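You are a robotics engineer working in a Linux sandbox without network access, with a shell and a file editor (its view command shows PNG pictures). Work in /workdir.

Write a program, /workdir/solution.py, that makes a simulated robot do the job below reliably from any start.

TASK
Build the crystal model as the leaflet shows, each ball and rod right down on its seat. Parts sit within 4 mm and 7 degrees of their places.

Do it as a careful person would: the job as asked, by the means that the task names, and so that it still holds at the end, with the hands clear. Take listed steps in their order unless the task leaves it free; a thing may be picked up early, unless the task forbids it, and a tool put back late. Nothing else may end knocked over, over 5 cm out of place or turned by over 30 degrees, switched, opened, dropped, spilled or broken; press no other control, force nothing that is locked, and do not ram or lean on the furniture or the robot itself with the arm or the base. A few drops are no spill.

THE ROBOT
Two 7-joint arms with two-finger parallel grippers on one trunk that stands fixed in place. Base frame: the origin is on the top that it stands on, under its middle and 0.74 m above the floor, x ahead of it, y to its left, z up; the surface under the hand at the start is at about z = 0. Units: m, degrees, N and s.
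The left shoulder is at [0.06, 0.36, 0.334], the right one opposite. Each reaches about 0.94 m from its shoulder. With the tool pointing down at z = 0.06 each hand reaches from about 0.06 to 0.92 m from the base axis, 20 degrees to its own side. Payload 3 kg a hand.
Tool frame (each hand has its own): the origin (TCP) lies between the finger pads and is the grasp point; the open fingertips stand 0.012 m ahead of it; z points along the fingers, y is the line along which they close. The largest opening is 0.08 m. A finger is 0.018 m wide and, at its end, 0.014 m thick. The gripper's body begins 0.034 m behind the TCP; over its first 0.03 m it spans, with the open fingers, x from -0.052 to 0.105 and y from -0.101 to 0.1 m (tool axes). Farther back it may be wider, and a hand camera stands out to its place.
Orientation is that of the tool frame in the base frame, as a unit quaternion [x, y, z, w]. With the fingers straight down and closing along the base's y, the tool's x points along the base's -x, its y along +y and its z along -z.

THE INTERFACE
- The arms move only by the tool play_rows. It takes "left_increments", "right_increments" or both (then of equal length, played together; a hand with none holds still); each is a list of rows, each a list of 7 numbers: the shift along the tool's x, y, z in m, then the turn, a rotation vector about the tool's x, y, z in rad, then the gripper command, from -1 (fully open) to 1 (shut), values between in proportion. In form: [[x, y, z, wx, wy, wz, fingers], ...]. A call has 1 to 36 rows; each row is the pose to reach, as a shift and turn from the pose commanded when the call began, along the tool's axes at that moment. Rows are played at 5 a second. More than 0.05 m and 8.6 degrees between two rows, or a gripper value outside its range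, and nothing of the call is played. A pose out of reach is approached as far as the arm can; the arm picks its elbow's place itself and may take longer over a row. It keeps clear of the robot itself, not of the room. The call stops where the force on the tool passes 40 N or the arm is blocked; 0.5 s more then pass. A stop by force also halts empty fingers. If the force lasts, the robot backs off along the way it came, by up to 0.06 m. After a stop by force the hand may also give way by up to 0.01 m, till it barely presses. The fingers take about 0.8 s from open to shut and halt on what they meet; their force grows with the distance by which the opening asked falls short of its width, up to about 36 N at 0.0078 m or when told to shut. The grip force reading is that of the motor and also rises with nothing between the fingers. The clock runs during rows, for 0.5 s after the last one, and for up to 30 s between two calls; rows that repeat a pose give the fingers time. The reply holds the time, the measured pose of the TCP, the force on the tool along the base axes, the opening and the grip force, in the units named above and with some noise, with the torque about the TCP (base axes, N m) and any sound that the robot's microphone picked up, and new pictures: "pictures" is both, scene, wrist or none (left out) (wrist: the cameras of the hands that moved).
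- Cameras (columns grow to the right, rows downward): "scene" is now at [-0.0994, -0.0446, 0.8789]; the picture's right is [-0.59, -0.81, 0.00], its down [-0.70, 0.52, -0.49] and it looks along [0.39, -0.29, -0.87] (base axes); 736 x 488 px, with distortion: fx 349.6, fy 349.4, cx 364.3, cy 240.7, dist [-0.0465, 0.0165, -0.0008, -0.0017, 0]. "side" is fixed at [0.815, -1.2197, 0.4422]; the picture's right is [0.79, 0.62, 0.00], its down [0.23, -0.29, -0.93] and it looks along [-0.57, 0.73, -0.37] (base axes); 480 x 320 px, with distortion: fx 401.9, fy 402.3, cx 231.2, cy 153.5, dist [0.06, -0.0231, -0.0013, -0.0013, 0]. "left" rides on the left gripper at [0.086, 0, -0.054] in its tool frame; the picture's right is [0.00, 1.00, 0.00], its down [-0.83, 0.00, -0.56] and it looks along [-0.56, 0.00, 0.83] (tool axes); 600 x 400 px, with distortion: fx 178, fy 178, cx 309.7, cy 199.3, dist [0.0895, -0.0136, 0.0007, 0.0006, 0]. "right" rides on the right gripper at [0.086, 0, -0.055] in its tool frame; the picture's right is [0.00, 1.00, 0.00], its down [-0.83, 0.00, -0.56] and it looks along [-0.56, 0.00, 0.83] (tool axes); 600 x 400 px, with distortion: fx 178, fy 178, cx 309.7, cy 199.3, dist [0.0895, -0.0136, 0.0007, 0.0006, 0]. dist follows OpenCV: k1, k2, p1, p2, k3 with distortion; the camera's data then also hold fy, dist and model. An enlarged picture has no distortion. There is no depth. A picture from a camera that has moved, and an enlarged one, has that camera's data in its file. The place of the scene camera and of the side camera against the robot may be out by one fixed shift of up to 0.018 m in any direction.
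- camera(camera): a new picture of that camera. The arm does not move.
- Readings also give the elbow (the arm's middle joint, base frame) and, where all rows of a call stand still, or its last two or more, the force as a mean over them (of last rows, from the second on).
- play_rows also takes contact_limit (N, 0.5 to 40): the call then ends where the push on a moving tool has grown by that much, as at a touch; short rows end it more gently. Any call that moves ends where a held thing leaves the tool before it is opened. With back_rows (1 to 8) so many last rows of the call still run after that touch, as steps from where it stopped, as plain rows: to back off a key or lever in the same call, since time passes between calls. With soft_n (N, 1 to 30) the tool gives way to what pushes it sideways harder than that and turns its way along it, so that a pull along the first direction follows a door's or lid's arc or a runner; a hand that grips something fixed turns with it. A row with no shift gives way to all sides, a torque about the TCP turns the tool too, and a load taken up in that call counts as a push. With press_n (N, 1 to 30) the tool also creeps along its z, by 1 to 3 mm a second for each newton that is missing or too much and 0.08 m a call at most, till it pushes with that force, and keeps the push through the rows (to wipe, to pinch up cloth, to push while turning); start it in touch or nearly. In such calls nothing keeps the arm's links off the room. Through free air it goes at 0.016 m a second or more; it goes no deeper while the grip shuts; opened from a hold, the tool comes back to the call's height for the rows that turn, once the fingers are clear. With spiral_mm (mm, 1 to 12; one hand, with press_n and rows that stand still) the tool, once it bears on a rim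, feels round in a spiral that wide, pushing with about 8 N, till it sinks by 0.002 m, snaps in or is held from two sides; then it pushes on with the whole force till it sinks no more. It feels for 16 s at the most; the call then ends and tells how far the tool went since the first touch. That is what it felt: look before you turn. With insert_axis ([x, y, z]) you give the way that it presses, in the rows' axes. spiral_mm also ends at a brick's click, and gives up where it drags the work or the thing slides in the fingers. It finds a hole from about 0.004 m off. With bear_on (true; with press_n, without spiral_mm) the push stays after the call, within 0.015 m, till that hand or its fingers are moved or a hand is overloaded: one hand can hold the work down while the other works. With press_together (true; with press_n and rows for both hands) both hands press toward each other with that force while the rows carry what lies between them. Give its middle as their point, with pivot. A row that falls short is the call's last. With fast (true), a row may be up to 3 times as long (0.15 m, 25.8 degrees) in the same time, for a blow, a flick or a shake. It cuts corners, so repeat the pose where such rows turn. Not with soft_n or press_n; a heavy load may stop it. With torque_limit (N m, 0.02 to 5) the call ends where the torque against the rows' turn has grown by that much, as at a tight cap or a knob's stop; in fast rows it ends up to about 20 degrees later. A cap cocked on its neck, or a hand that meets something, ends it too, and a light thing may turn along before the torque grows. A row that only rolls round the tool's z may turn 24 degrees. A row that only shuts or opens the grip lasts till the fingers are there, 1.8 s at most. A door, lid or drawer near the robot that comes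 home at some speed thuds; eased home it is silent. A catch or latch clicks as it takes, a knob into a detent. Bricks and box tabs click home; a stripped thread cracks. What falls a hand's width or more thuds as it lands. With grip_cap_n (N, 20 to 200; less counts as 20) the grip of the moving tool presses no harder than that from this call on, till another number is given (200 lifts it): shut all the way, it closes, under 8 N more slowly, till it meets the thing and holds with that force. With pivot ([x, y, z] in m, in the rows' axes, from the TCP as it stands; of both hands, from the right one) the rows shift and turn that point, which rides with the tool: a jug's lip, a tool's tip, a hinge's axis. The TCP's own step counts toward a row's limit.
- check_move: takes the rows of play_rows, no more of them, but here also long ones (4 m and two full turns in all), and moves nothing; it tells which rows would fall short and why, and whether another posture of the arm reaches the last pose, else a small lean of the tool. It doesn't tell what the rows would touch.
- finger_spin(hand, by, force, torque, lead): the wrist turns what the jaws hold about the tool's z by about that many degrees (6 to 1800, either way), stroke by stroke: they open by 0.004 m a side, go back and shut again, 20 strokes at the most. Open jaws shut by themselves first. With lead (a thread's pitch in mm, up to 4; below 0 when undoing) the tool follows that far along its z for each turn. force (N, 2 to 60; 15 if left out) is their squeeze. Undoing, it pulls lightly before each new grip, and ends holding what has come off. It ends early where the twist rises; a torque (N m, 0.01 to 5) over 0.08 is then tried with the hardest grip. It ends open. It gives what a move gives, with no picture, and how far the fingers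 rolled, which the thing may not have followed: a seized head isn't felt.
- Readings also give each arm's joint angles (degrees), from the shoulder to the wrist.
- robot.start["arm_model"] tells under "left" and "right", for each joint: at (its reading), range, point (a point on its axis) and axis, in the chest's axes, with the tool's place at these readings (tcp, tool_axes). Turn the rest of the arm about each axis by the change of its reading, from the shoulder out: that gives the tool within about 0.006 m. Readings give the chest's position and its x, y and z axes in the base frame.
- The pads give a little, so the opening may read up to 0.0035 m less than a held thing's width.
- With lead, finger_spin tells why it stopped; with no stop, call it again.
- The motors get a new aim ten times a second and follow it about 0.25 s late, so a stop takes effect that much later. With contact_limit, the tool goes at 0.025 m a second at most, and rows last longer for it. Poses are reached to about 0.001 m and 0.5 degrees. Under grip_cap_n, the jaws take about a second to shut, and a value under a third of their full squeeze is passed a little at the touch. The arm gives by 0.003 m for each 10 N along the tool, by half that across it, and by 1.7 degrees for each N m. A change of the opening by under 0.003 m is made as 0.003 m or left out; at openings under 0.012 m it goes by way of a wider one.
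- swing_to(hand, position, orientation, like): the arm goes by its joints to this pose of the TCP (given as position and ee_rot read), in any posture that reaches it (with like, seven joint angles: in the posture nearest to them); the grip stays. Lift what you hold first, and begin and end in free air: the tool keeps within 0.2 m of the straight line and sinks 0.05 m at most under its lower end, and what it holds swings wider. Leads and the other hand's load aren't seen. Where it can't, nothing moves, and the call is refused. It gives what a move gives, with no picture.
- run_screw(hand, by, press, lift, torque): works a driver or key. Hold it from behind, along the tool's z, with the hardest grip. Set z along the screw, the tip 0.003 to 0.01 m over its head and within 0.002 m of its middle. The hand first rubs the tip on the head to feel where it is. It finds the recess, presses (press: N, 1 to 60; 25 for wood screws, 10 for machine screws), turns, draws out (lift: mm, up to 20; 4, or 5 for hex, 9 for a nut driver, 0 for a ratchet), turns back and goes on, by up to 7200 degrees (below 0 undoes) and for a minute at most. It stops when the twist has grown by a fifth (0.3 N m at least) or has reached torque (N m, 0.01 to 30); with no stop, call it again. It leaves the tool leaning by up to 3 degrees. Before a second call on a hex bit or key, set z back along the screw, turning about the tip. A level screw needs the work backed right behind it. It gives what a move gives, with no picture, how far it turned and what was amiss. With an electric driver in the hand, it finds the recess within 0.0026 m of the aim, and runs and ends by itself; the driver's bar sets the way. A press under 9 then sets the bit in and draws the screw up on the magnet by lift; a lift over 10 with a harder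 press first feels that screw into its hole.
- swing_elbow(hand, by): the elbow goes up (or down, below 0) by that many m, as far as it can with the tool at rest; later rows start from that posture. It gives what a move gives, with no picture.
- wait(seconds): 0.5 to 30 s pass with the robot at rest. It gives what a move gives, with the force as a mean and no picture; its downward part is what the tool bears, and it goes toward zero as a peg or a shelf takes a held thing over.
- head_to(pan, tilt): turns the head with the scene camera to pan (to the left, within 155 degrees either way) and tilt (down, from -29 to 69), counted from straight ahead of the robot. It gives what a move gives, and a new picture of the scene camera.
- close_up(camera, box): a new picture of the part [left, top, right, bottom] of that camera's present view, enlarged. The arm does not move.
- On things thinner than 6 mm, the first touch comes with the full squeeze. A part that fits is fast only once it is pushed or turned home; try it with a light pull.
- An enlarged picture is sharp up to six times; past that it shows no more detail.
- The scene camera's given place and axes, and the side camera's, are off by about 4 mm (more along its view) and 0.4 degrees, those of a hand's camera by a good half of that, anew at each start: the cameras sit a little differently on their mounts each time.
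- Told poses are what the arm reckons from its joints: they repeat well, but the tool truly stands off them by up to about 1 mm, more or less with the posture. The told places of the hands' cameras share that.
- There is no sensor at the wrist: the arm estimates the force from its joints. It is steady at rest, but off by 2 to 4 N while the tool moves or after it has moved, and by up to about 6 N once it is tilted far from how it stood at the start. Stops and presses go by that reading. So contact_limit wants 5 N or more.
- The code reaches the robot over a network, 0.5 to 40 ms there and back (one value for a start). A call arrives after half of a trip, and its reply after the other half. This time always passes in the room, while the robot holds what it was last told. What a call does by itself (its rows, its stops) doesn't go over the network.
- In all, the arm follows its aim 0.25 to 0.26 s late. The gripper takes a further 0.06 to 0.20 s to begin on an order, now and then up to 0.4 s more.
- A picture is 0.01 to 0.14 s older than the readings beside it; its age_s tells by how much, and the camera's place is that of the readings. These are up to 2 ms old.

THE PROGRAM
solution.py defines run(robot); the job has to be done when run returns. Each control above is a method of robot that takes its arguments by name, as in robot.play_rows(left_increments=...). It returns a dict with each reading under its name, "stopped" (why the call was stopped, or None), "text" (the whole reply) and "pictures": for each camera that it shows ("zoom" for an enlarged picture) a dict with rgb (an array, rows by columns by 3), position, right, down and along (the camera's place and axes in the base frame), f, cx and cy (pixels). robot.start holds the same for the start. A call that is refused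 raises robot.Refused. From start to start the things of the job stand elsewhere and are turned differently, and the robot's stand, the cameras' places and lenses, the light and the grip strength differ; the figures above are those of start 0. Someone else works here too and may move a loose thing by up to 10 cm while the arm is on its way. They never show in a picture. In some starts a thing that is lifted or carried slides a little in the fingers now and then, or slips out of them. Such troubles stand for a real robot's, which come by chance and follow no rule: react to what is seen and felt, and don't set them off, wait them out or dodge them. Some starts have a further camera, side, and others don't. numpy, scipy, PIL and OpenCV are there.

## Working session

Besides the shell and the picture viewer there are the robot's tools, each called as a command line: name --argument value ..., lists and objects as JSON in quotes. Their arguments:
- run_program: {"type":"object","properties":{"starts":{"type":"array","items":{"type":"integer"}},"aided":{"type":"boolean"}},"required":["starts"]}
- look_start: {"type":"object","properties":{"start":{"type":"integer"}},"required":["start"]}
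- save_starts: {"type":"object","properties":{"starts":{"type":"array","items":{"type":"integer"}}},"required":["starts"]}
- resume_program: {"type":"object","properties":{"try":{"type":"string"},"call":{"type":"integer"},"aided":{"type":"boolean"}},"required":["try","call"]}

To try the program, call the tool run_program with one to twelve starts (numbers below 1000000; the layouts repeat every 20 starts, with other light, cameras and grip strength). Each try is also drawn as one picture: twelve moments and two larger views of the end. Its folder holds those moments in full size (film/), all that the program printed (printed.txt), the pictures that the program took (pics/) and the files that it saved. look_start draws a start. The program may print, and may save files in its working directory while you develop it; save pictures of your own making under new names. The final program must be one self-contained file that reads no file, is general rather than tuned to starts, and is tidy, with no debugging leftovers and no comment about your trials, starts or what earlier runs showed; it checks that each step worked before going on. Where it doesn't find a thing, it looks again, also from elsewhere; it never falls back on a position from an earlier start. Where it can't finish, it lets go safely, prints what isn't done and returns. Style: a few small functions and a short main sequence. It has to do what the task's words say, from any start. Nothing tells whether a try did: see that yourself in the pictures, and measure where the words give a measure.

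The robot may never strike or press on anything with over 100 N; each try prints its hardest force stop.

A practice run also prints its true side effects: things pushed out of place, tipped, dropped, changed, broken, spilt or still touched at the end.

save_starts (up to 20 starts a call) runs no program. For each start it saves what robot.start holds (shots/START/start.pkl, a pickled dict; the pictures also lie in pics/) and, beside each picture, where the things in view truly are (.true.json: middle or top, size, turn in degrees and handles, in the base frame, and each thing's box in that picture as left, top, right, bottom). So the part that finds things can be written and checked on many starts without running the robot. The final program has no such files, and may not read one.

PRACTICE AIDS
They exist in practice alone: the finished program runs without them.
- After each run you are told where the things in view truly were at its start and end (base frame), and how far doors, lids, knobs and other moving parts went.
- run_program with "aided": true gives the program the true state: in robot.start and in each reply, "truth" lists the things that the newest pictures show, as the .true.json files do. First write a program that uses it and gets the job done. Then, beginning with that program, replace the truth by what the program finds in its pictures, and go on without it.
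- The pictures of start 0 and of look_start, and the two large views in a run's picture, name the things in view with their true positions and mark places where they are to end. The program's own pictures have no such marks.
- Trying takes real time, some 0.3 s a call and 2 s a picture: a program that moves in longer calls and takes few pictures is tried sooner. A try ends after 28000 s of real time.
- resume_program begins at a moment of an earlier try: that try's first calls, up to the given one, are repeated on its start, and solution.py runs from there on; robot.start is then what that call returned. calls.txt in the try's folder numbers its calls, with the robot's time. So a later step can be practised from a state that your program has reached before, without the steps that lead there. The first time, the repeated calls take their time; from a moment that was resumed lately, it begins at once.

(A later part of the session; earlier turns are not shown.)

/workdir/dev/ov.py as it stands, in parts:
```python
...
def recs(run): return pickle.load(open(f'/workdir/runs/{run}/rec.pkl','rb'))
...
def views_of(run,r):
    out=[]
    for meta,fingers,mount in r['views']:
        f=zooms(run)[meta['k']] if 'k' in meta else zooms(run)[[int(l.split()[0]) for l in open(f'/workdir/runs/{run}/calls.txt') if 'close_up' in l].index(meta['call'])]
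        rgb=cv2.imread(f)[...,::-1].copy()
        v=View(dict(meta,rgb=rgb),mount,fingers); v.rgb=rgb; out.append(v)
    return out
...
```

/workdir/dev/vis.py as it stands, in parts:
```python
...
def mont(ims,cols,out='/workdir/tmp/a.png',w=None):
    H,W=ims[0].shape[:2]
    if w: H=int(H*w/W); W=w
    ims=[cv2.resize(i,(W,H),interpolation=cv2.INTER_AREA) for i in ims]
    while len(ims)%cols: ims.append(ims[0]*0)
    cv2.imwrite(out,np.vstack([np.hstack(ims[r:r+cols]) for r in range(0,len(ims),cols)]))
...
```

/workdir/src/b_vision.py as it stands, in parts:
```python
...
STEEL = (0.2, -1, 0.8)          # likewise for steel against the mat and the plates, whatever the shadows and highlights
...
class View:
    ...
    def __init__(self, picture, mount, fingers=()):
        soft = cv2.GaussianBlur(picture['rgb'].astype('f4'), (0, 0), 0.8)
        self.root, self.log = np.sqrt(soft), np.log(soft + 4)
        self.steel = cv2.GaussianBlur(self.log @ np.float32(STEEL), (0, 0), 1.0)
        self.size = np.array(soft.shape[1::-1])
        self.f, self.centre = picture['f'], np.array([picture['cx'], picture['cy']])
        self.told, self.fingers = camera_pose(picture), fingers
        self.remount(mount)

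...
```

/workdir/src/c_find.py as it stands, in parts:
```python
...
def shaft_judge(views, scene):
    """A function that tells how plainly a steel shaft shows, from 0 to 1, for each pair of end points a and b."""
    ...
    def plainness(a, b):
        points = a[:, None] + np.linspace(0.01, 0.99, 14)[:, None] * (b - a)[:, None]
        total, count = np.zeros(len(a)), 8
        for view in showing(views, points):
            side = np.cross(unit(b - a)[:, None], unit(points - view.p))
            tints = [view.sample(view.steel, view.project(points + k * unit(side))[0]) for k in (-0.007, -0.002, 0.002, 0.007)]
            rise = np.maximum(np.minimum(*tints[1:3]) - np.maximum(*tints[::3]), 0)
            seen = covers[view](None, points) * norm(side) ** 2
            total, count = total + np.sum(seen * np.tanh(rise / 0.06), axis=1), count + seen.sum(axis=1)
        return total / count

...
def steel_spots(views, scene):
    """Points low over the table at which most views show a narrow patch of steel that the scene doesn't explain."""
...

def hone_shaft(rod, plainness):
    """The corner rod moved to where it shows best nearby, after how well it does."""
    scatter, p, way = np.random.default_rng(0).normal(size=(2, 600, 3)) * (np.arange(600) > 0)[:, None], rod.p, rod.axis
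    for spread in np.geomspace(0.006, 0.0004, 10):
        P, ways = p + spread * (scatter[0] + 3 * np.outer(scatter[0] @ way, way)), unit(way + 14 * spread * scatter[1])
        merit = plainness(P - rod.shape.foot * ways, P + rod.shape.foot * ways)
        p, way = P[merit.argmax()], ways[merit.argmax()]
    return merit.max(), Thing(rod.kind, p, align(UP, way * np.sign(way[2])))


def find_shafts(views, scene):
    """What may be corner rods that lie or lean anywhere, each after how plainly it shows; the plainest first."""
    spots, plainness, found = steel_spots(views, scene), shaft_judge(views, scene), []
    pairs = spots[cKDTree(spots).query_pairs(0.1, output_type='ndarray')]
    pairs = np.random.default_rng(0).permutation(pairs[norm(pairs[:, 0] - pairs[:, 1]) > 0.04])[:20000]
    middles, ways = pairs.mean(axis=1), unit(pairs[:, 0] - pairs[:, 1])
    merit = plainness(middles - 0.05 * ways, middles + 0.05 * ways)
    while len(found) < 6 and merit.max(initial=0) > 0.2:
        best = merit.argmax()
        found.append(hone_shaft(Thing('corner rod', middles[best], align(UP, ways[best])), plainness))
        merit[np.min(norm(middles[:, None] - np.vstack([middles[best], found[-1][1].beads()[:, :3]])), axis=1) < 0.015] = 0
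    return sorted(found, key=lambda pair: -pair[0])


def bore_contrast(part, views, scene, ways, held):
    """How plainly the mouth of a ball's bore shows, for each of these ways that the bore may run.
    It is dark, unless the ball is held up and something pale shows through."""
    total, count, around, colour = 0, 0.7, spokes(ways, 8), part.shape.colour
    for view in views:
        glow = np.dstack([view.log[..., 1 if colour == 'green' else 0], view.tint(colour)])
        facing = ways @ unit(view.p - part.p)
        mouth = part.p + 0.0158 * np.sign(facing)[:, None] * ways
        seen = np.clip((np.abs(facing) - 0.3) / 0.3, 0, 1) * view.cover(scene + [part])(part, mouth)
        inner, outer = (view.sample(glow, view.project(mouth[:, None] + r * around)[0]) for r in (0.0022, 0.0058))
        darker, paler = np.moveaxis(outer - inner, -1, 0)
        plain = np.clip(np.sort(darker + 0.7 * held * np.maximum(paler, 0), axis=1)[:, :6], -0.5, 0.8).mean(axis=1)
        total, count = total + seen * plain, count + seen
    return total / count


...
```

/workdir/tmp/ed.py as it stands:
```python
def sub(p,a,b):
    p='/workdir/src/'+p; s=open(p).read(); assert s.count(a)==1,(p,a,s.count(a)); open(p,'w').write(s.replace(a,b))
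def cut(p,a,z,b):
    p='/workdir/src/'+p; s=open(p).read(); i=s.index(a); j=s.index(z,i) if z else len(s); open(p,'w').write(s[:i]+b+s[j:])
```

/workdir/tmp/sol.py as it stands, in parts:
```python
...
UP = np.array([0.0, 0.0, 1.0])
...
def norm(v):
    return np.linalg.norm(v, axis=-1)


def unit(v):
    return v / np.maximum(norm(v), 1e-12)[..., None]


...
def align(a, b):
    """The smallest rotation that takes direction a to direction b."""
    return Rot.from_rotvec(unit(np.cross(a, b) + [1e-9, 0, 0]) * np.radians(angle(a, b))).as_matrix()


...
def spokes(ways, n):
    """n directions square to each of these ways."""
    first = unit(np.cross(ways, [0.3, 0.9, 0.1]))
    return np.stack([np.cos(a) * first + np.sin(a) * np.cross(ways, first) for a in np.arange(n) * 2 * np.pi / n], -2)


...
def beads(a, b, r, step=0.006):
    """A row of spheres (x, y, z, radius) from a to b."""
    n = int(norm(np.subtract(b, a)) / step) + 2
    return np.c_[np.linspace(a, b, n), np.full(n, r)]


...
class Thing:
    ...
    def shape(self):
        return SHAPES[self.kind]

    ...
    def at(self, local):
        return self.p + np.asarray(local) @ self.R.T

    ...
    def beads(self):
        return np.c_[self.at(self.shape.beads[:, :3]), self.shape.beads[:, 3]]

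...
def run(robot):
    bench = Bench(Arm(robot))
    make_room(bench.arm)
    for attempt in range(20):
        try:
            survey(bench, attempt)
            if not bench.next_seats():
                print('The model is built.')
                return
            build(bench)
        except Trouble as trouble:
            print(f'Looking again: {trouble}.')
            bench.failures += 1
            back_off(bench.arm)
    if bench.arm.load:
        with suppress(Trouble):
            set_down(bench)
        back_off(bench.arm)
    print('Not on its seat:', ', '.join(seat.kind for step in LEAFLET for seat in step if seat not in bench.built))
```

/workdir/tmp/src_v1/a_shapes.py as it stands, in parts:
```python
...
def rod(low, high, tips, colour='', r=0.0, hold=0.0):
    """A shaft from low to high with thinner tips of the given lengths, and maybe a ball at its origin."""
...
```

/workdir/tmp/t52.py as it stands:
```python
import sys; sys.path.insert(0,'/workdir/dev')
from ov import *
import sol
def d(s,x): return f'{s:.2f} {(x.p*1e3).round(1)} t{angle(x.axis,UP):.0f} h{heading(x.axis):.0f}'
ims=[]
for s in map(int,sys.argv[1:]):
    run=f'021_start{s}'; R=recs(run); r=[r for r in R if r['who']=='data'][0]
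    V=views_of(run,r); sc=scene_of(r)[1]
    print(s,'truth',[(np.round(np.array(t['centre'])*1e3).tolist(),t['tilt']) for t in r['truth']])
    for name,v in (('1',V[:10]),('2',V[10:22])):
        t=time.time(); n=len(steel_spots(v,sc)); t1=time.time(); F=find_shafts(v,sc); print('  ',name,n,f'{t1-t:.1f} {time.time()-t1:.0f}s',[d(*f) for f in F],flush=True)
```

View /workdir/tmp/a.png

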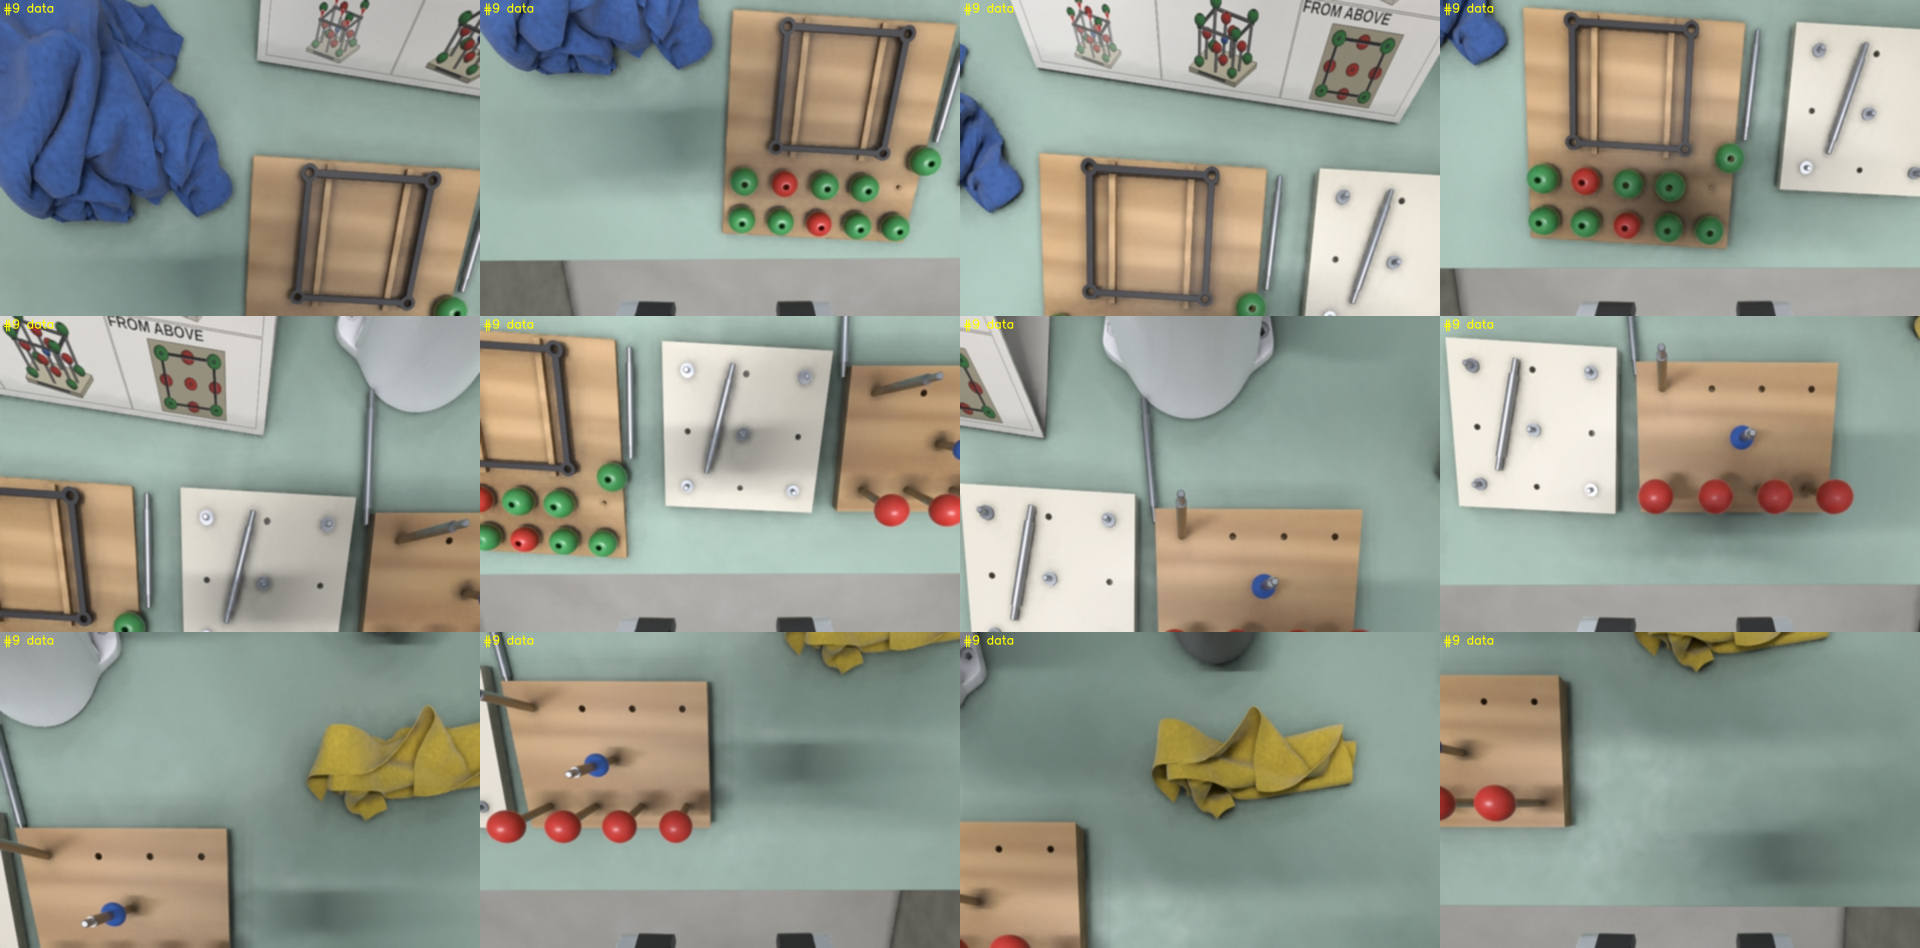

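```bash
cd /workdir/tmp; cat > e1.py <<'E'
from ed import *
sub('b_vision.py',"""        self.steel = cv2.GaussianBlur(self.log @ np.float32(STEEL), (0, 0), 1.0)
""","""        steel = cv2.GaussianBlur(self.log @ np.float32(STEEL), (0, 0), 1.0)
        self.steel = np.maximum(steel, np.percentile(steel[::8, ::8], 40)).astype('f4')
""")
sub('c_find.py',"np.tanh(rise / 0.06)","np.tanh(rise / 0.045)")
cut('c_find.py','def hone_shaft','def bore_contrast','''def hone_shaft(rod, plainness):
    """The corner rod moved to where it shows best nearby, after how well it does."""
    def best(tries):
        return tries[plainness(tries[:, 0], tries[:, 1]).argmax()]

    ends = rod.at([(0, 0, -rod.shape.foot), (0, 0, rod.shape.foot)])
    scatter = np.random.default_rng(0).normal(size=(500, 2, 2)) * (np.arange(500) > 0)[:, None, None]
    for spread in np.geomspace(0.006, 0.0005, 7):
        ends = best(ends + spread * scatter @ spokes(unit(ends[1] - ends[0]), 4)[:2])
        way = unit(ends[1] - ends[0])
        ends = best(ends.mean(axis=0) + (np.linspace(-8, 8, 61)[:, None] * spread + [-rod.shape.foot, rod.shape.foot])[..., None] * way)
    return plainness(ends[:1], ends[1:])[0], Thing(rod.kind, ends.mean(axis=0), align(UP, way * np.sign(way[2])))


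def find_shafts(views, scene):
    """What may be corner rods that lie or lean anywhere, each after how plainly it shows; the plainest first."""
    spots, plainness, found = steel_spots(views, scene), shaft_judge(views, scene), []
    pairs = spots[cKDTree(spots).query_pairs(0.1, output_type='ndarray')]
    pairs = np.random.default_rng(0).permutation(pairs[norm(pairs[:, 0] - pairs[:, 1]) > 0.04])[:20000]
    middles, ways = pairs.mean(axis=1), unit(pairs[:, 0] - pairs[:, 1])
    merit = plainness(middles - 0.05 * ways, middles + 0.05 * ways)
    while len(found) < 6 and merit.max(initial=0) > 0.2:
        best = merit.argmax()
        found.append(hone_shaft(Thing('corner rod', middles[best], align(UP, ways[best])), plainness))
        merit[np.min(norm(middles[:, None] - np.vstack([middles[best], found[-1][1].beads()[:, :3]])), axis=1) < 0.015] = 0
    return sorted(found, key=lambda pair: -pair[0])


''')
E
python3 e1.py; cd ..; python3 tmp/t52.py 101 102 103 104 105 106 107; python3 dev/ov.py 021_start107 3 600 9:2,3,4,5,6,7,14,16,17 -r
```

```text
101 truth [([329.0, -518.0, 26.0], 90), ([180.0, -601.0, 10.0], 95)]
   1 285 1.2 3s ['0.80 [ 245.3 -373.2    8.2] t89 h8', '0.79 [ 179.8 -599.5   12.4] t85 h-53', '0.76 [ 178.  -597.1   12. ] t80 h-52', '0.72 [ 331.4 -518.3   28.5] t90 h176', '0.68 [ 177.8 -596.9   12.5] t75 h-51', '0.56 [ 181.7 -601.4   15.5] t67 h-49']
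   2 275 1.5 3s ['0.82 [ 245.3 -373.2    8. ] t89 h8', '0.79 [ 179.4 -599.3   11.4] t85 h-53', '0.69 [ 332.2 -518.3   29.1] t90 h-4', '0.41 [ 339.8 -517.6   33.7] t60 h167', '0.28 [294.  -79.5  27.1] t67 h25']
102 truth [([260.0, -365.0, 75.0], 7), ([297.0, -558.0, 26.0], 90)]
   1 407 1.0 3s ['0.77 [ 278.7 -670.2    8. ] t90 h175', '0.75 [ 177.8 -407.7    8. ] t89 h3', '0.40 [ 286.1 -674.4   34.9] t62 h-10']
   2 232 1.2 3s ['0.82 [ 278.9 -670.4    7.7] t90 h-5', '0.77 [ 178.9 -407.2    7.7] t89 h3', '0.71 [ 297.2 -556.7   28.9] t90 h165', '0.34 [ 283.9 -542.7   53. ] t61 h-3', '0.34 [ 303.7 -550.2   47.9] t41 h137', '0.31 [ 298.2 -680.9   37.4] t64 h-14']
103 truth [([218.0, -621.0, 5.0], 90), ([236.0, -431.0, 26.0], 90)]
   1 272 1.1 3s ['0.84 [ 217.7 -619.6    7.3] t90 h-3', '0.72 [ 293.3 -399.7   28.2] t90 h10', '0.68 [ 235.2 -429.6   28.1] t90 h176', '0.60 [ 249.2 -420.3   71.4] t66 h2', '0.51 [ 264.4 -431.8   26.9] t76 h173', '0.36 [ 287.9 -403.9   39.2] t69 h-164']
   2 206 1.3 2s ['0.84 [ 217.7 -619.8    7.4] t90 h-3', '0.71 [ 290.9 -400.2   28.4] t90 h10', '0.71 [ 235.2 -429.7   28.2] t90 h-4', '0.18 [  246.7 -1099.8    45.1] t73 h-94']
104 truth [([345.0, -473.0, 26.0], 90), ([267.0, -655.0, 18.0], 84)]
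   1 454 1.1 4s ['0.79 [ 185.9 -383.     7. ] t90 h-167', '0.77 [ 267.1 -655.    22.3] t85 h121', '0.71 [ 252.5 -631.1   21.6] t71 h-56', '0.69 [ 253.7 -635.1   11.9] t84 h-57', '0.68 [ 347.7 -474.4   29. ] t89 h157', '0.66 [ 269.9 -657.9   28.9] t66 h119']
   2 315 1.3 3s ['0.81 [ 268.5 -657.2   21.4] t84 h122', '0.79 [ 187.1 -382.7    7. ] t90 h-167', '0.69 [ 345.7 -473.5   28. ] t90 h157', '0.61 [ 257.1 -638.5   28. ] t77 h-58', '0.60 [ 282.1 -678.    51.9] t39 h120', '0.60 [ 264.9 -650.9   39.8] t70 h-58']
105 truth [([274.0, -559.0, 26.0], 90), ([227.0, -627.0, 5.0], 90)]
   1 284 1.1 2s ['0.82 [ 224.9 -626.3    8.1] t89 h-7', '0.77 [ 258.7 -355.2    8.3] t89 h-1', '0.58 [ 311.9 -569.4   23.4] t82 h165', '0.21 [  250.  -1053.     82.4] t9 h-96']
   2 206 1.2 3s ['0.84 [ 225.3 -626.2    7.9] t89 h-7', '0.79 [ 258.1 -355.     7.6] t89 h-0', '0.67 [ 266.2 -557.    29.7] t90 h164', '0.41 [ 306.4 -567.8   25. ] t66 h168', '0.39 [ 257.7 -560.4   66.6] t48 h-24', '0.20 [  246.  -1090.5    53.1] t38 h-92']
106 truth [([321.0, -477.0, 32.0], 97), ([237.0, -614.0, 9.0], 95)]
   1 364 1.1 3s ['0.81 [ 235.4 -612.7   12.2] t85 h-34', '0.73 [ 311.4 -420.9   25.9] t86 h83', '0.73 [ 314.9 -392.7   27.6] t87 h-97', '0.60 [ 328.1 -476.2   34.7] t83 h-174', '0.38 [ 317.6 -479.7   52.8] t75 h3', '0.32 [ 131.1 -540.6   51.2] t54 h65']
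   2 244 1.2 2s ['0.82 [ 235.4 -612.8   11.2] t85 h-34', '0.73 [ 313.7 -401.9   27.6] t87 h-97', '0.64 [ 326.6 -476.4   35.2] t83 h-174', '0.48 [ 213.8 -598.6   14.3] t77 h148']
107 truth [([315.0, -370.0, 75.0], 0), ([203.0, -535.0, 22.0], 106)]
   1 288 1.0 2s ['0.75 [ 294.1 -413.2    8.8] t89 h-3']
   2 199 1.1 2s ['0.73 [ 294.4 -413.2    7.8] t90 h-3', '0.64 [ 193.4 -496.    23.7] t76 h-3', '0.19 [  232.6 -1085.5    86.1] t73 h150']
```

View /workdir/tmp/a.png

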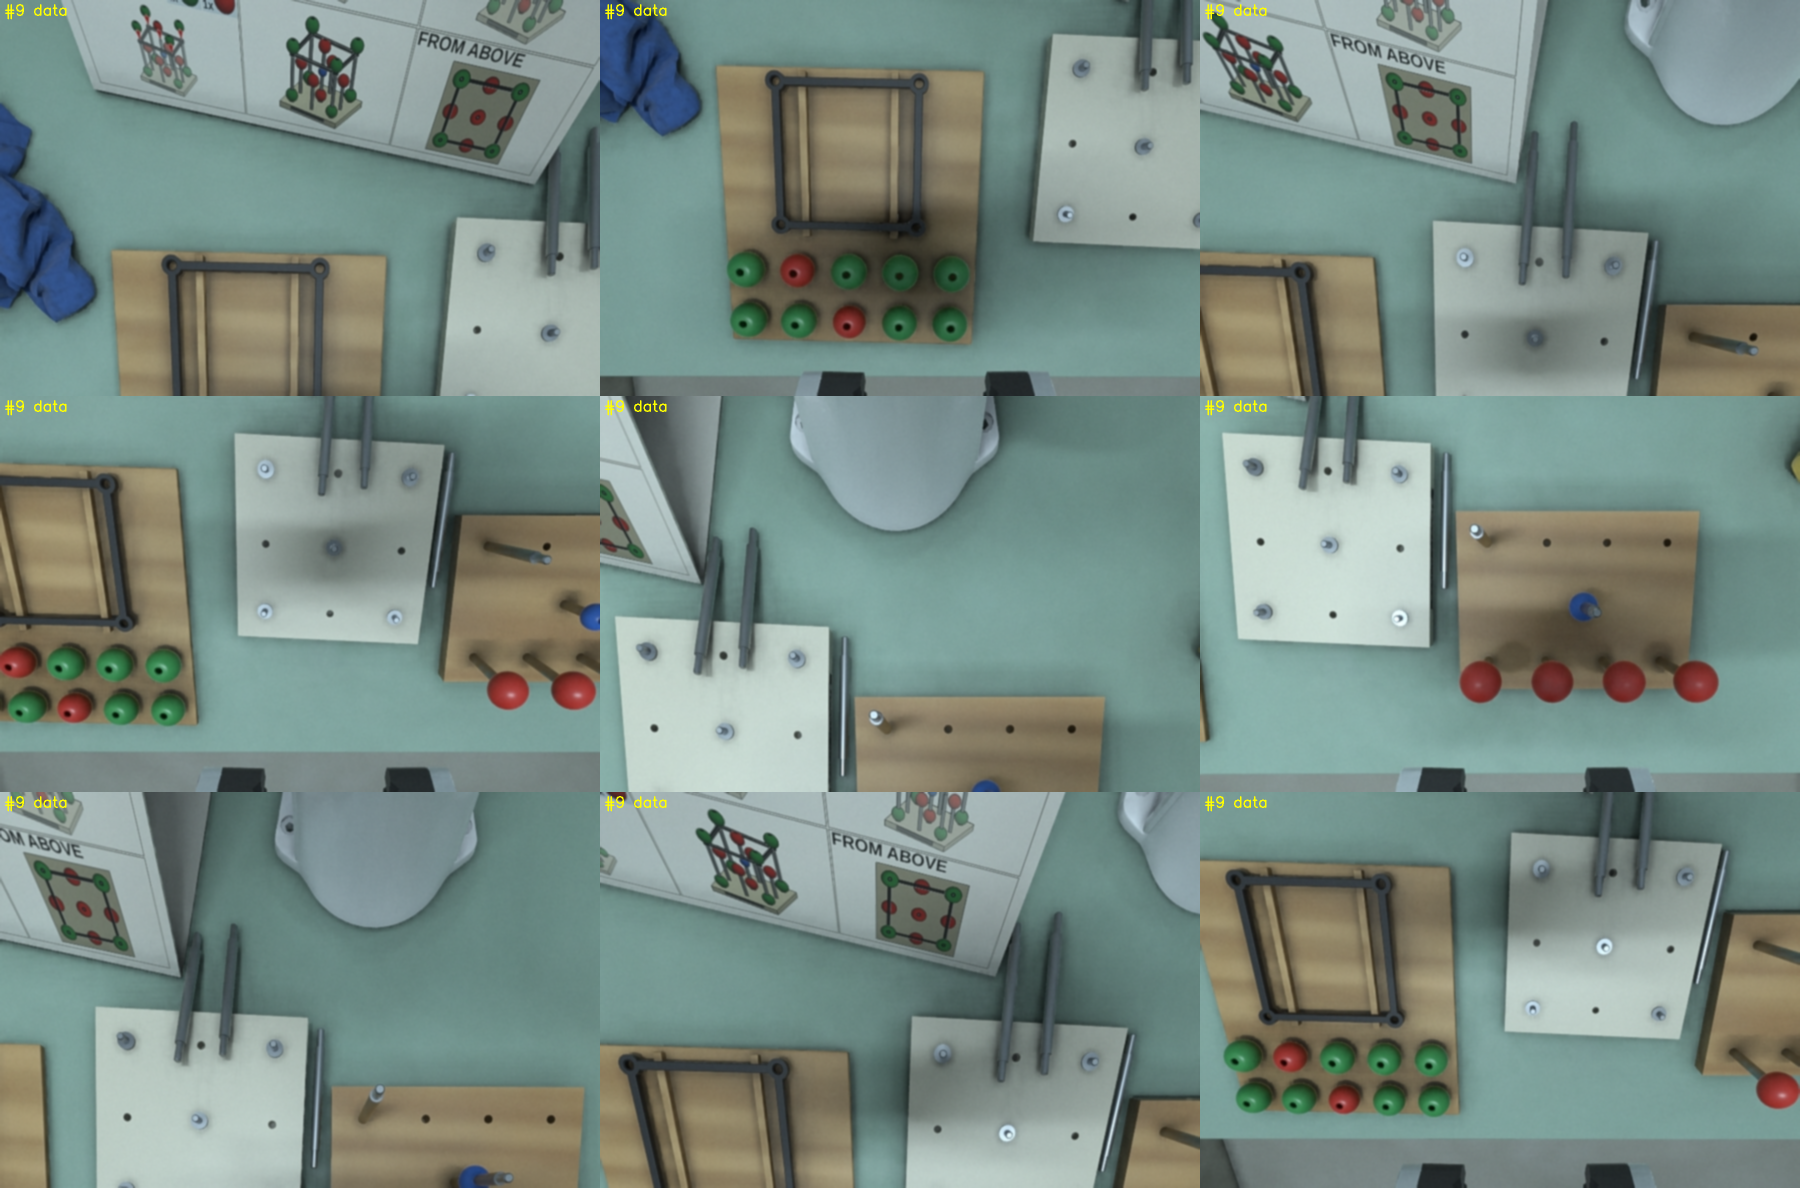

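```bash
cd /workdir; cat > tmp/t53.py <<'E'
import sys; sys.path.insert(0,'/workdir/dev')
from ov import *
ims=[]
for run,i,ks in (('021_start107',9,(4,5,7)),('021_start102',9,(5,7,9)),('020_start37',110,(3,5,7))):
    R=recs(run); V=views_of(run,R[i])
    for k in ks:
        v=V[k]; t=cv2.GaussianBlur(v.log@np.float32(STEEL),(0,0),1); t=t-np.percentile(t,40); g=np.uint8(np.clip(110+t*600,0,255))
        ims.append(cv2.applyColorMap(g,cv2.COLORMAP_TURBO))
mont(ims,3)
E
python3 tmp/t53.py
```

```text
(no output)
```

View /workdir/tmp/a.png

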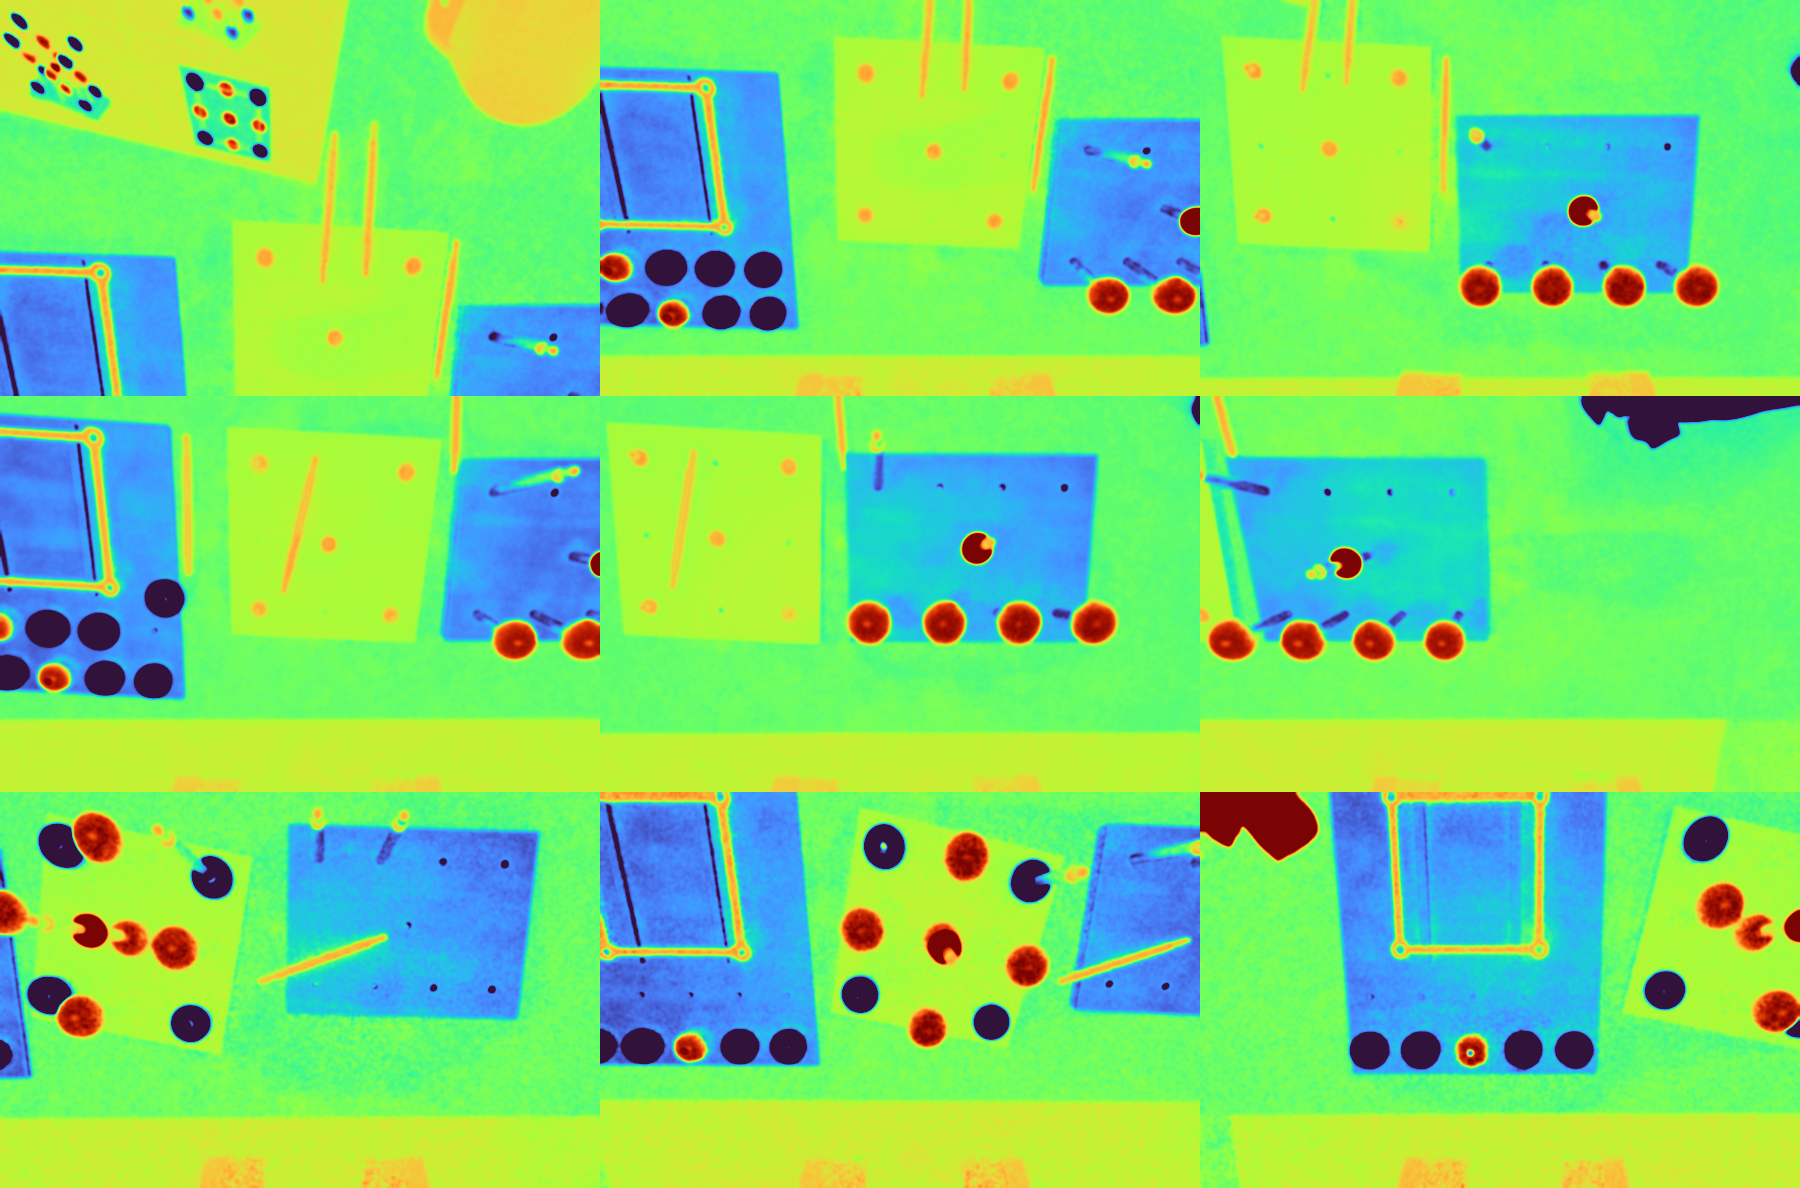

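```bash
cd /workdir; cat dev/sum.py; for d in runs/020_start* runs/01[6-9]_start*; do echo "$d: $(grep -h 'Looking again\|built\|Not on' $d/printed.txt | sed 's/Looking again: //' | tr '\n' '|' | cut -c1-420)"; done
```

```text
# compact summary of runs: sum.py NNN [starts]
import sys,glob,re
for d in sorted(glob.glob(f'/workdir/runs/{sys.argv[1]}_start*'),key=lambda d:int(d.rsplit('start')[-1])):
    if sys.argv[2:] and d.rsplit('start')[-1] not in sys.argv[2:]: continue
    out=[];sh=[]
    for l in open(d+'/log.txt'):
        h,l=l[:13],l[14:].strip()
        if l.startswith('short'): sh.append(l.split()[1])
        elif l.startswith('PUT'):
            k=l.split()[1][:2]; out.append(k+('('+','.join(sh)+')' if len(sh)>1 or float(sh[0])>2.5 else '')); sh=[]
        elif 'STOCK' in l:
            m=l.split('missing')[1]
            out.append('|S' if m.startswith(' {} ') and m.endswith('[]') else '\n   '+l.split()[0]+' S'+m+'\n  ')
        elif 'SEARCH' in l: out.append('?'+l.split()[0])
        elif l.startswith('swing_elbow'): out.append('^')
        elif re.search('TROUBLE|SECOND|SHAFTS|SABOTAGE|REFUSED|Error|END',l): out.append('\n   '+h+' '+('('+','.join(sh)+') ' if sh else '')+l[:260]+'\n  '); sh=[]
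    T=open(d+'/log.txt').read(); E=[float(x) for x in re.findall(r'elb \[ *(-?[\d.]+)',T)]
    print(d.split('/')[-1],'elb',min(E),set(re.findall(r"'([^']*leant on[^']*)'",T)) or '',re.sub(r'\n\s*\n','\n',' '.join(out)).rstrip())
runs/020_start19: no corner rod was found that can be brought to its seat.|The model is built.|
runs/020_start20: The model is built.|
runs/020_start21: no corner rod was found that can be brought to its seat.|The model is built.|
runs/020_start24: The model is built.|
runs/020_start25: the red ball cannot be brought to a seat as it is held.|the red ball cannot be brought to a seat as it is held.|the red ball had to be laid down on the way.|the red ball cannot be brought to a seat as it is held.|the corner rod slipped out of the fingers.|the corner rod is not where it was.|a move was stopped: stopped in row 4 (left hand): the force on the tool passed its limit at 58 N (the readings are from after th
runs/020_start28: the stemmed ball slipped out of the fingers.|the corner rod slipped out of the fingers.|The model is built.|
runs/020_start30: The model is built.|
runs/020_start33: a pose was out of reach.|the corner rod slipped out of the fingers.|no corner rod was found that can be brought to its seat.|the corner rod is not where it was.|no corner rod was found that can be brought to its seat.|the corner rod is not where it was.|the corner rod is not where it was.|The model is built.|
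runs/020_start34: The model is built.|
runs/020_start36: The model is built.|
runs/020_start37: the corner rod slipped out of the fingers.|the corner rod has swung in the fingers.|the corner rod did not go onto its seat.|the corner rod did not go onto its seat.|the corner rod had to be laid down on the way.|the corner rod is not where it was.|the corner rod is not where it was.|no corner rod was found that can be brought to its seat.|the corner rod is not where it was.|no corner rod was found that can be brough
runs/020_start38: the green ball slipped out of the fingers.|The model is built.|
runs/016_start6: the green ball slipped out of the fingers.|The model is built.|
runs/017_start0: no stemmed ball was found that can be brought to its seat.|the frame is not where it was.|the base was not found.|the base was not found.|the base was not found.|the base was not found.|the base was not found.|the base was not found.|the base was not found.|the base was not found.|the base was not found.|the base was not found.|the base was not found.|no green ball was found that can be brought to its seat.|the base 
runs/017_start1: the red ball did not go onto its seat.|the red ball did not go onto its seat.|the red ball does not sit on its seat.|the green ball cannot be brought to a seat as it is held.|the green ball cannot be brought to a seat as it is held.|the green ball cannot be brought to a seat as it is held.|the green ball cannot be brought to a seat as it is held.|the green ball cannot be brought to a seat as it is held.|the green bal
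runs/017_start11: a move was stopped: stopped in row 7 (right hand): the arm was blocked (upper arm on something outside); the commanded pose is now the measured one.|a move was stopped: stopped in row 4 (right hand): the arm was blocked; the commanded pose is now the measured one.|the corner rod had to be set down on the way.|no green ball was found that can be brought to its seat.|the base was not found.|the green ball slipped out o
runs/017_start12: the base was not found.|The model is built.|
runs/017_start2: The model is built.|
runs/017_start3: the base was not found.|The model is built.|
runs/017_start7: a pose was out of reach.|a pose was out of reach.|a pose was out of reach.|a pose was out of reach.|a pose was out of reach.|a pose was out of reach.|a pose was out of reach.|a pose was out of reach.|a pose was out of reach.|a pose was out of reach.|a pose was out of reach.|a pose was out of reach.|a pose was out of reach.|a pose was out of reach.|a pose was out of reach.|a pose was out of reach.|a pose was out of re
runs/017_start9: the stemmed ball slipped out of the fingers.|The model is built.|
runs/018_start0: the green ball has swung in the fingers.|the green ball slipped out of the fingers.|a pose was out of reach.|the stemmed ball is not where it was.|a pose was out of reach.|a pose was out of reach.|the stemmed ball had to be set down on the way.|a pose was out of reach.|a pose was out of reach.|the stemmed ball had to be set down on the way.|a pose was out of reach.|a pose was out of reach.|the stemmed ball had to be 
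runs/018_start1: a pose was out of reach.|a pose was out of reach.|the red ball had to be laid down on the way.|The model is built.|
runs/018_start11: The model is built.|
runs/018_start15: a pose was out of reach.|The model is built.|
runs/018_start19: a pose was out of reach.|a pose was out of reach.|a pose was out of reach.|a pose was out of reach.|a pose was out of reach.|a pose was out of reach.|a pose was out of reach.|a pose was out of reach.|a pose was out of reach.|a pose was out of reach.|a pose was out of reach.|a pose was out of reach.|a pose was out of reach.|a pose was out of reach.|a pose was out of reach.|a pose was out of reach.|a pose was out of re
runs/018_start7: the stemmed ball had to be set down on the way.|the stemmed ball had to be set down on the way.|the stemmed ball had to be set down on the way.|the stemmed ball had to be set down on the way.|the stemmed ball had to be set down on the way.|the stemmed ball had to be set down on the way.|the stemmed ball had to be set down on the way.|the stemmed ball had to be set down on the way.|The model is built.|
runs/019_start19: 
```

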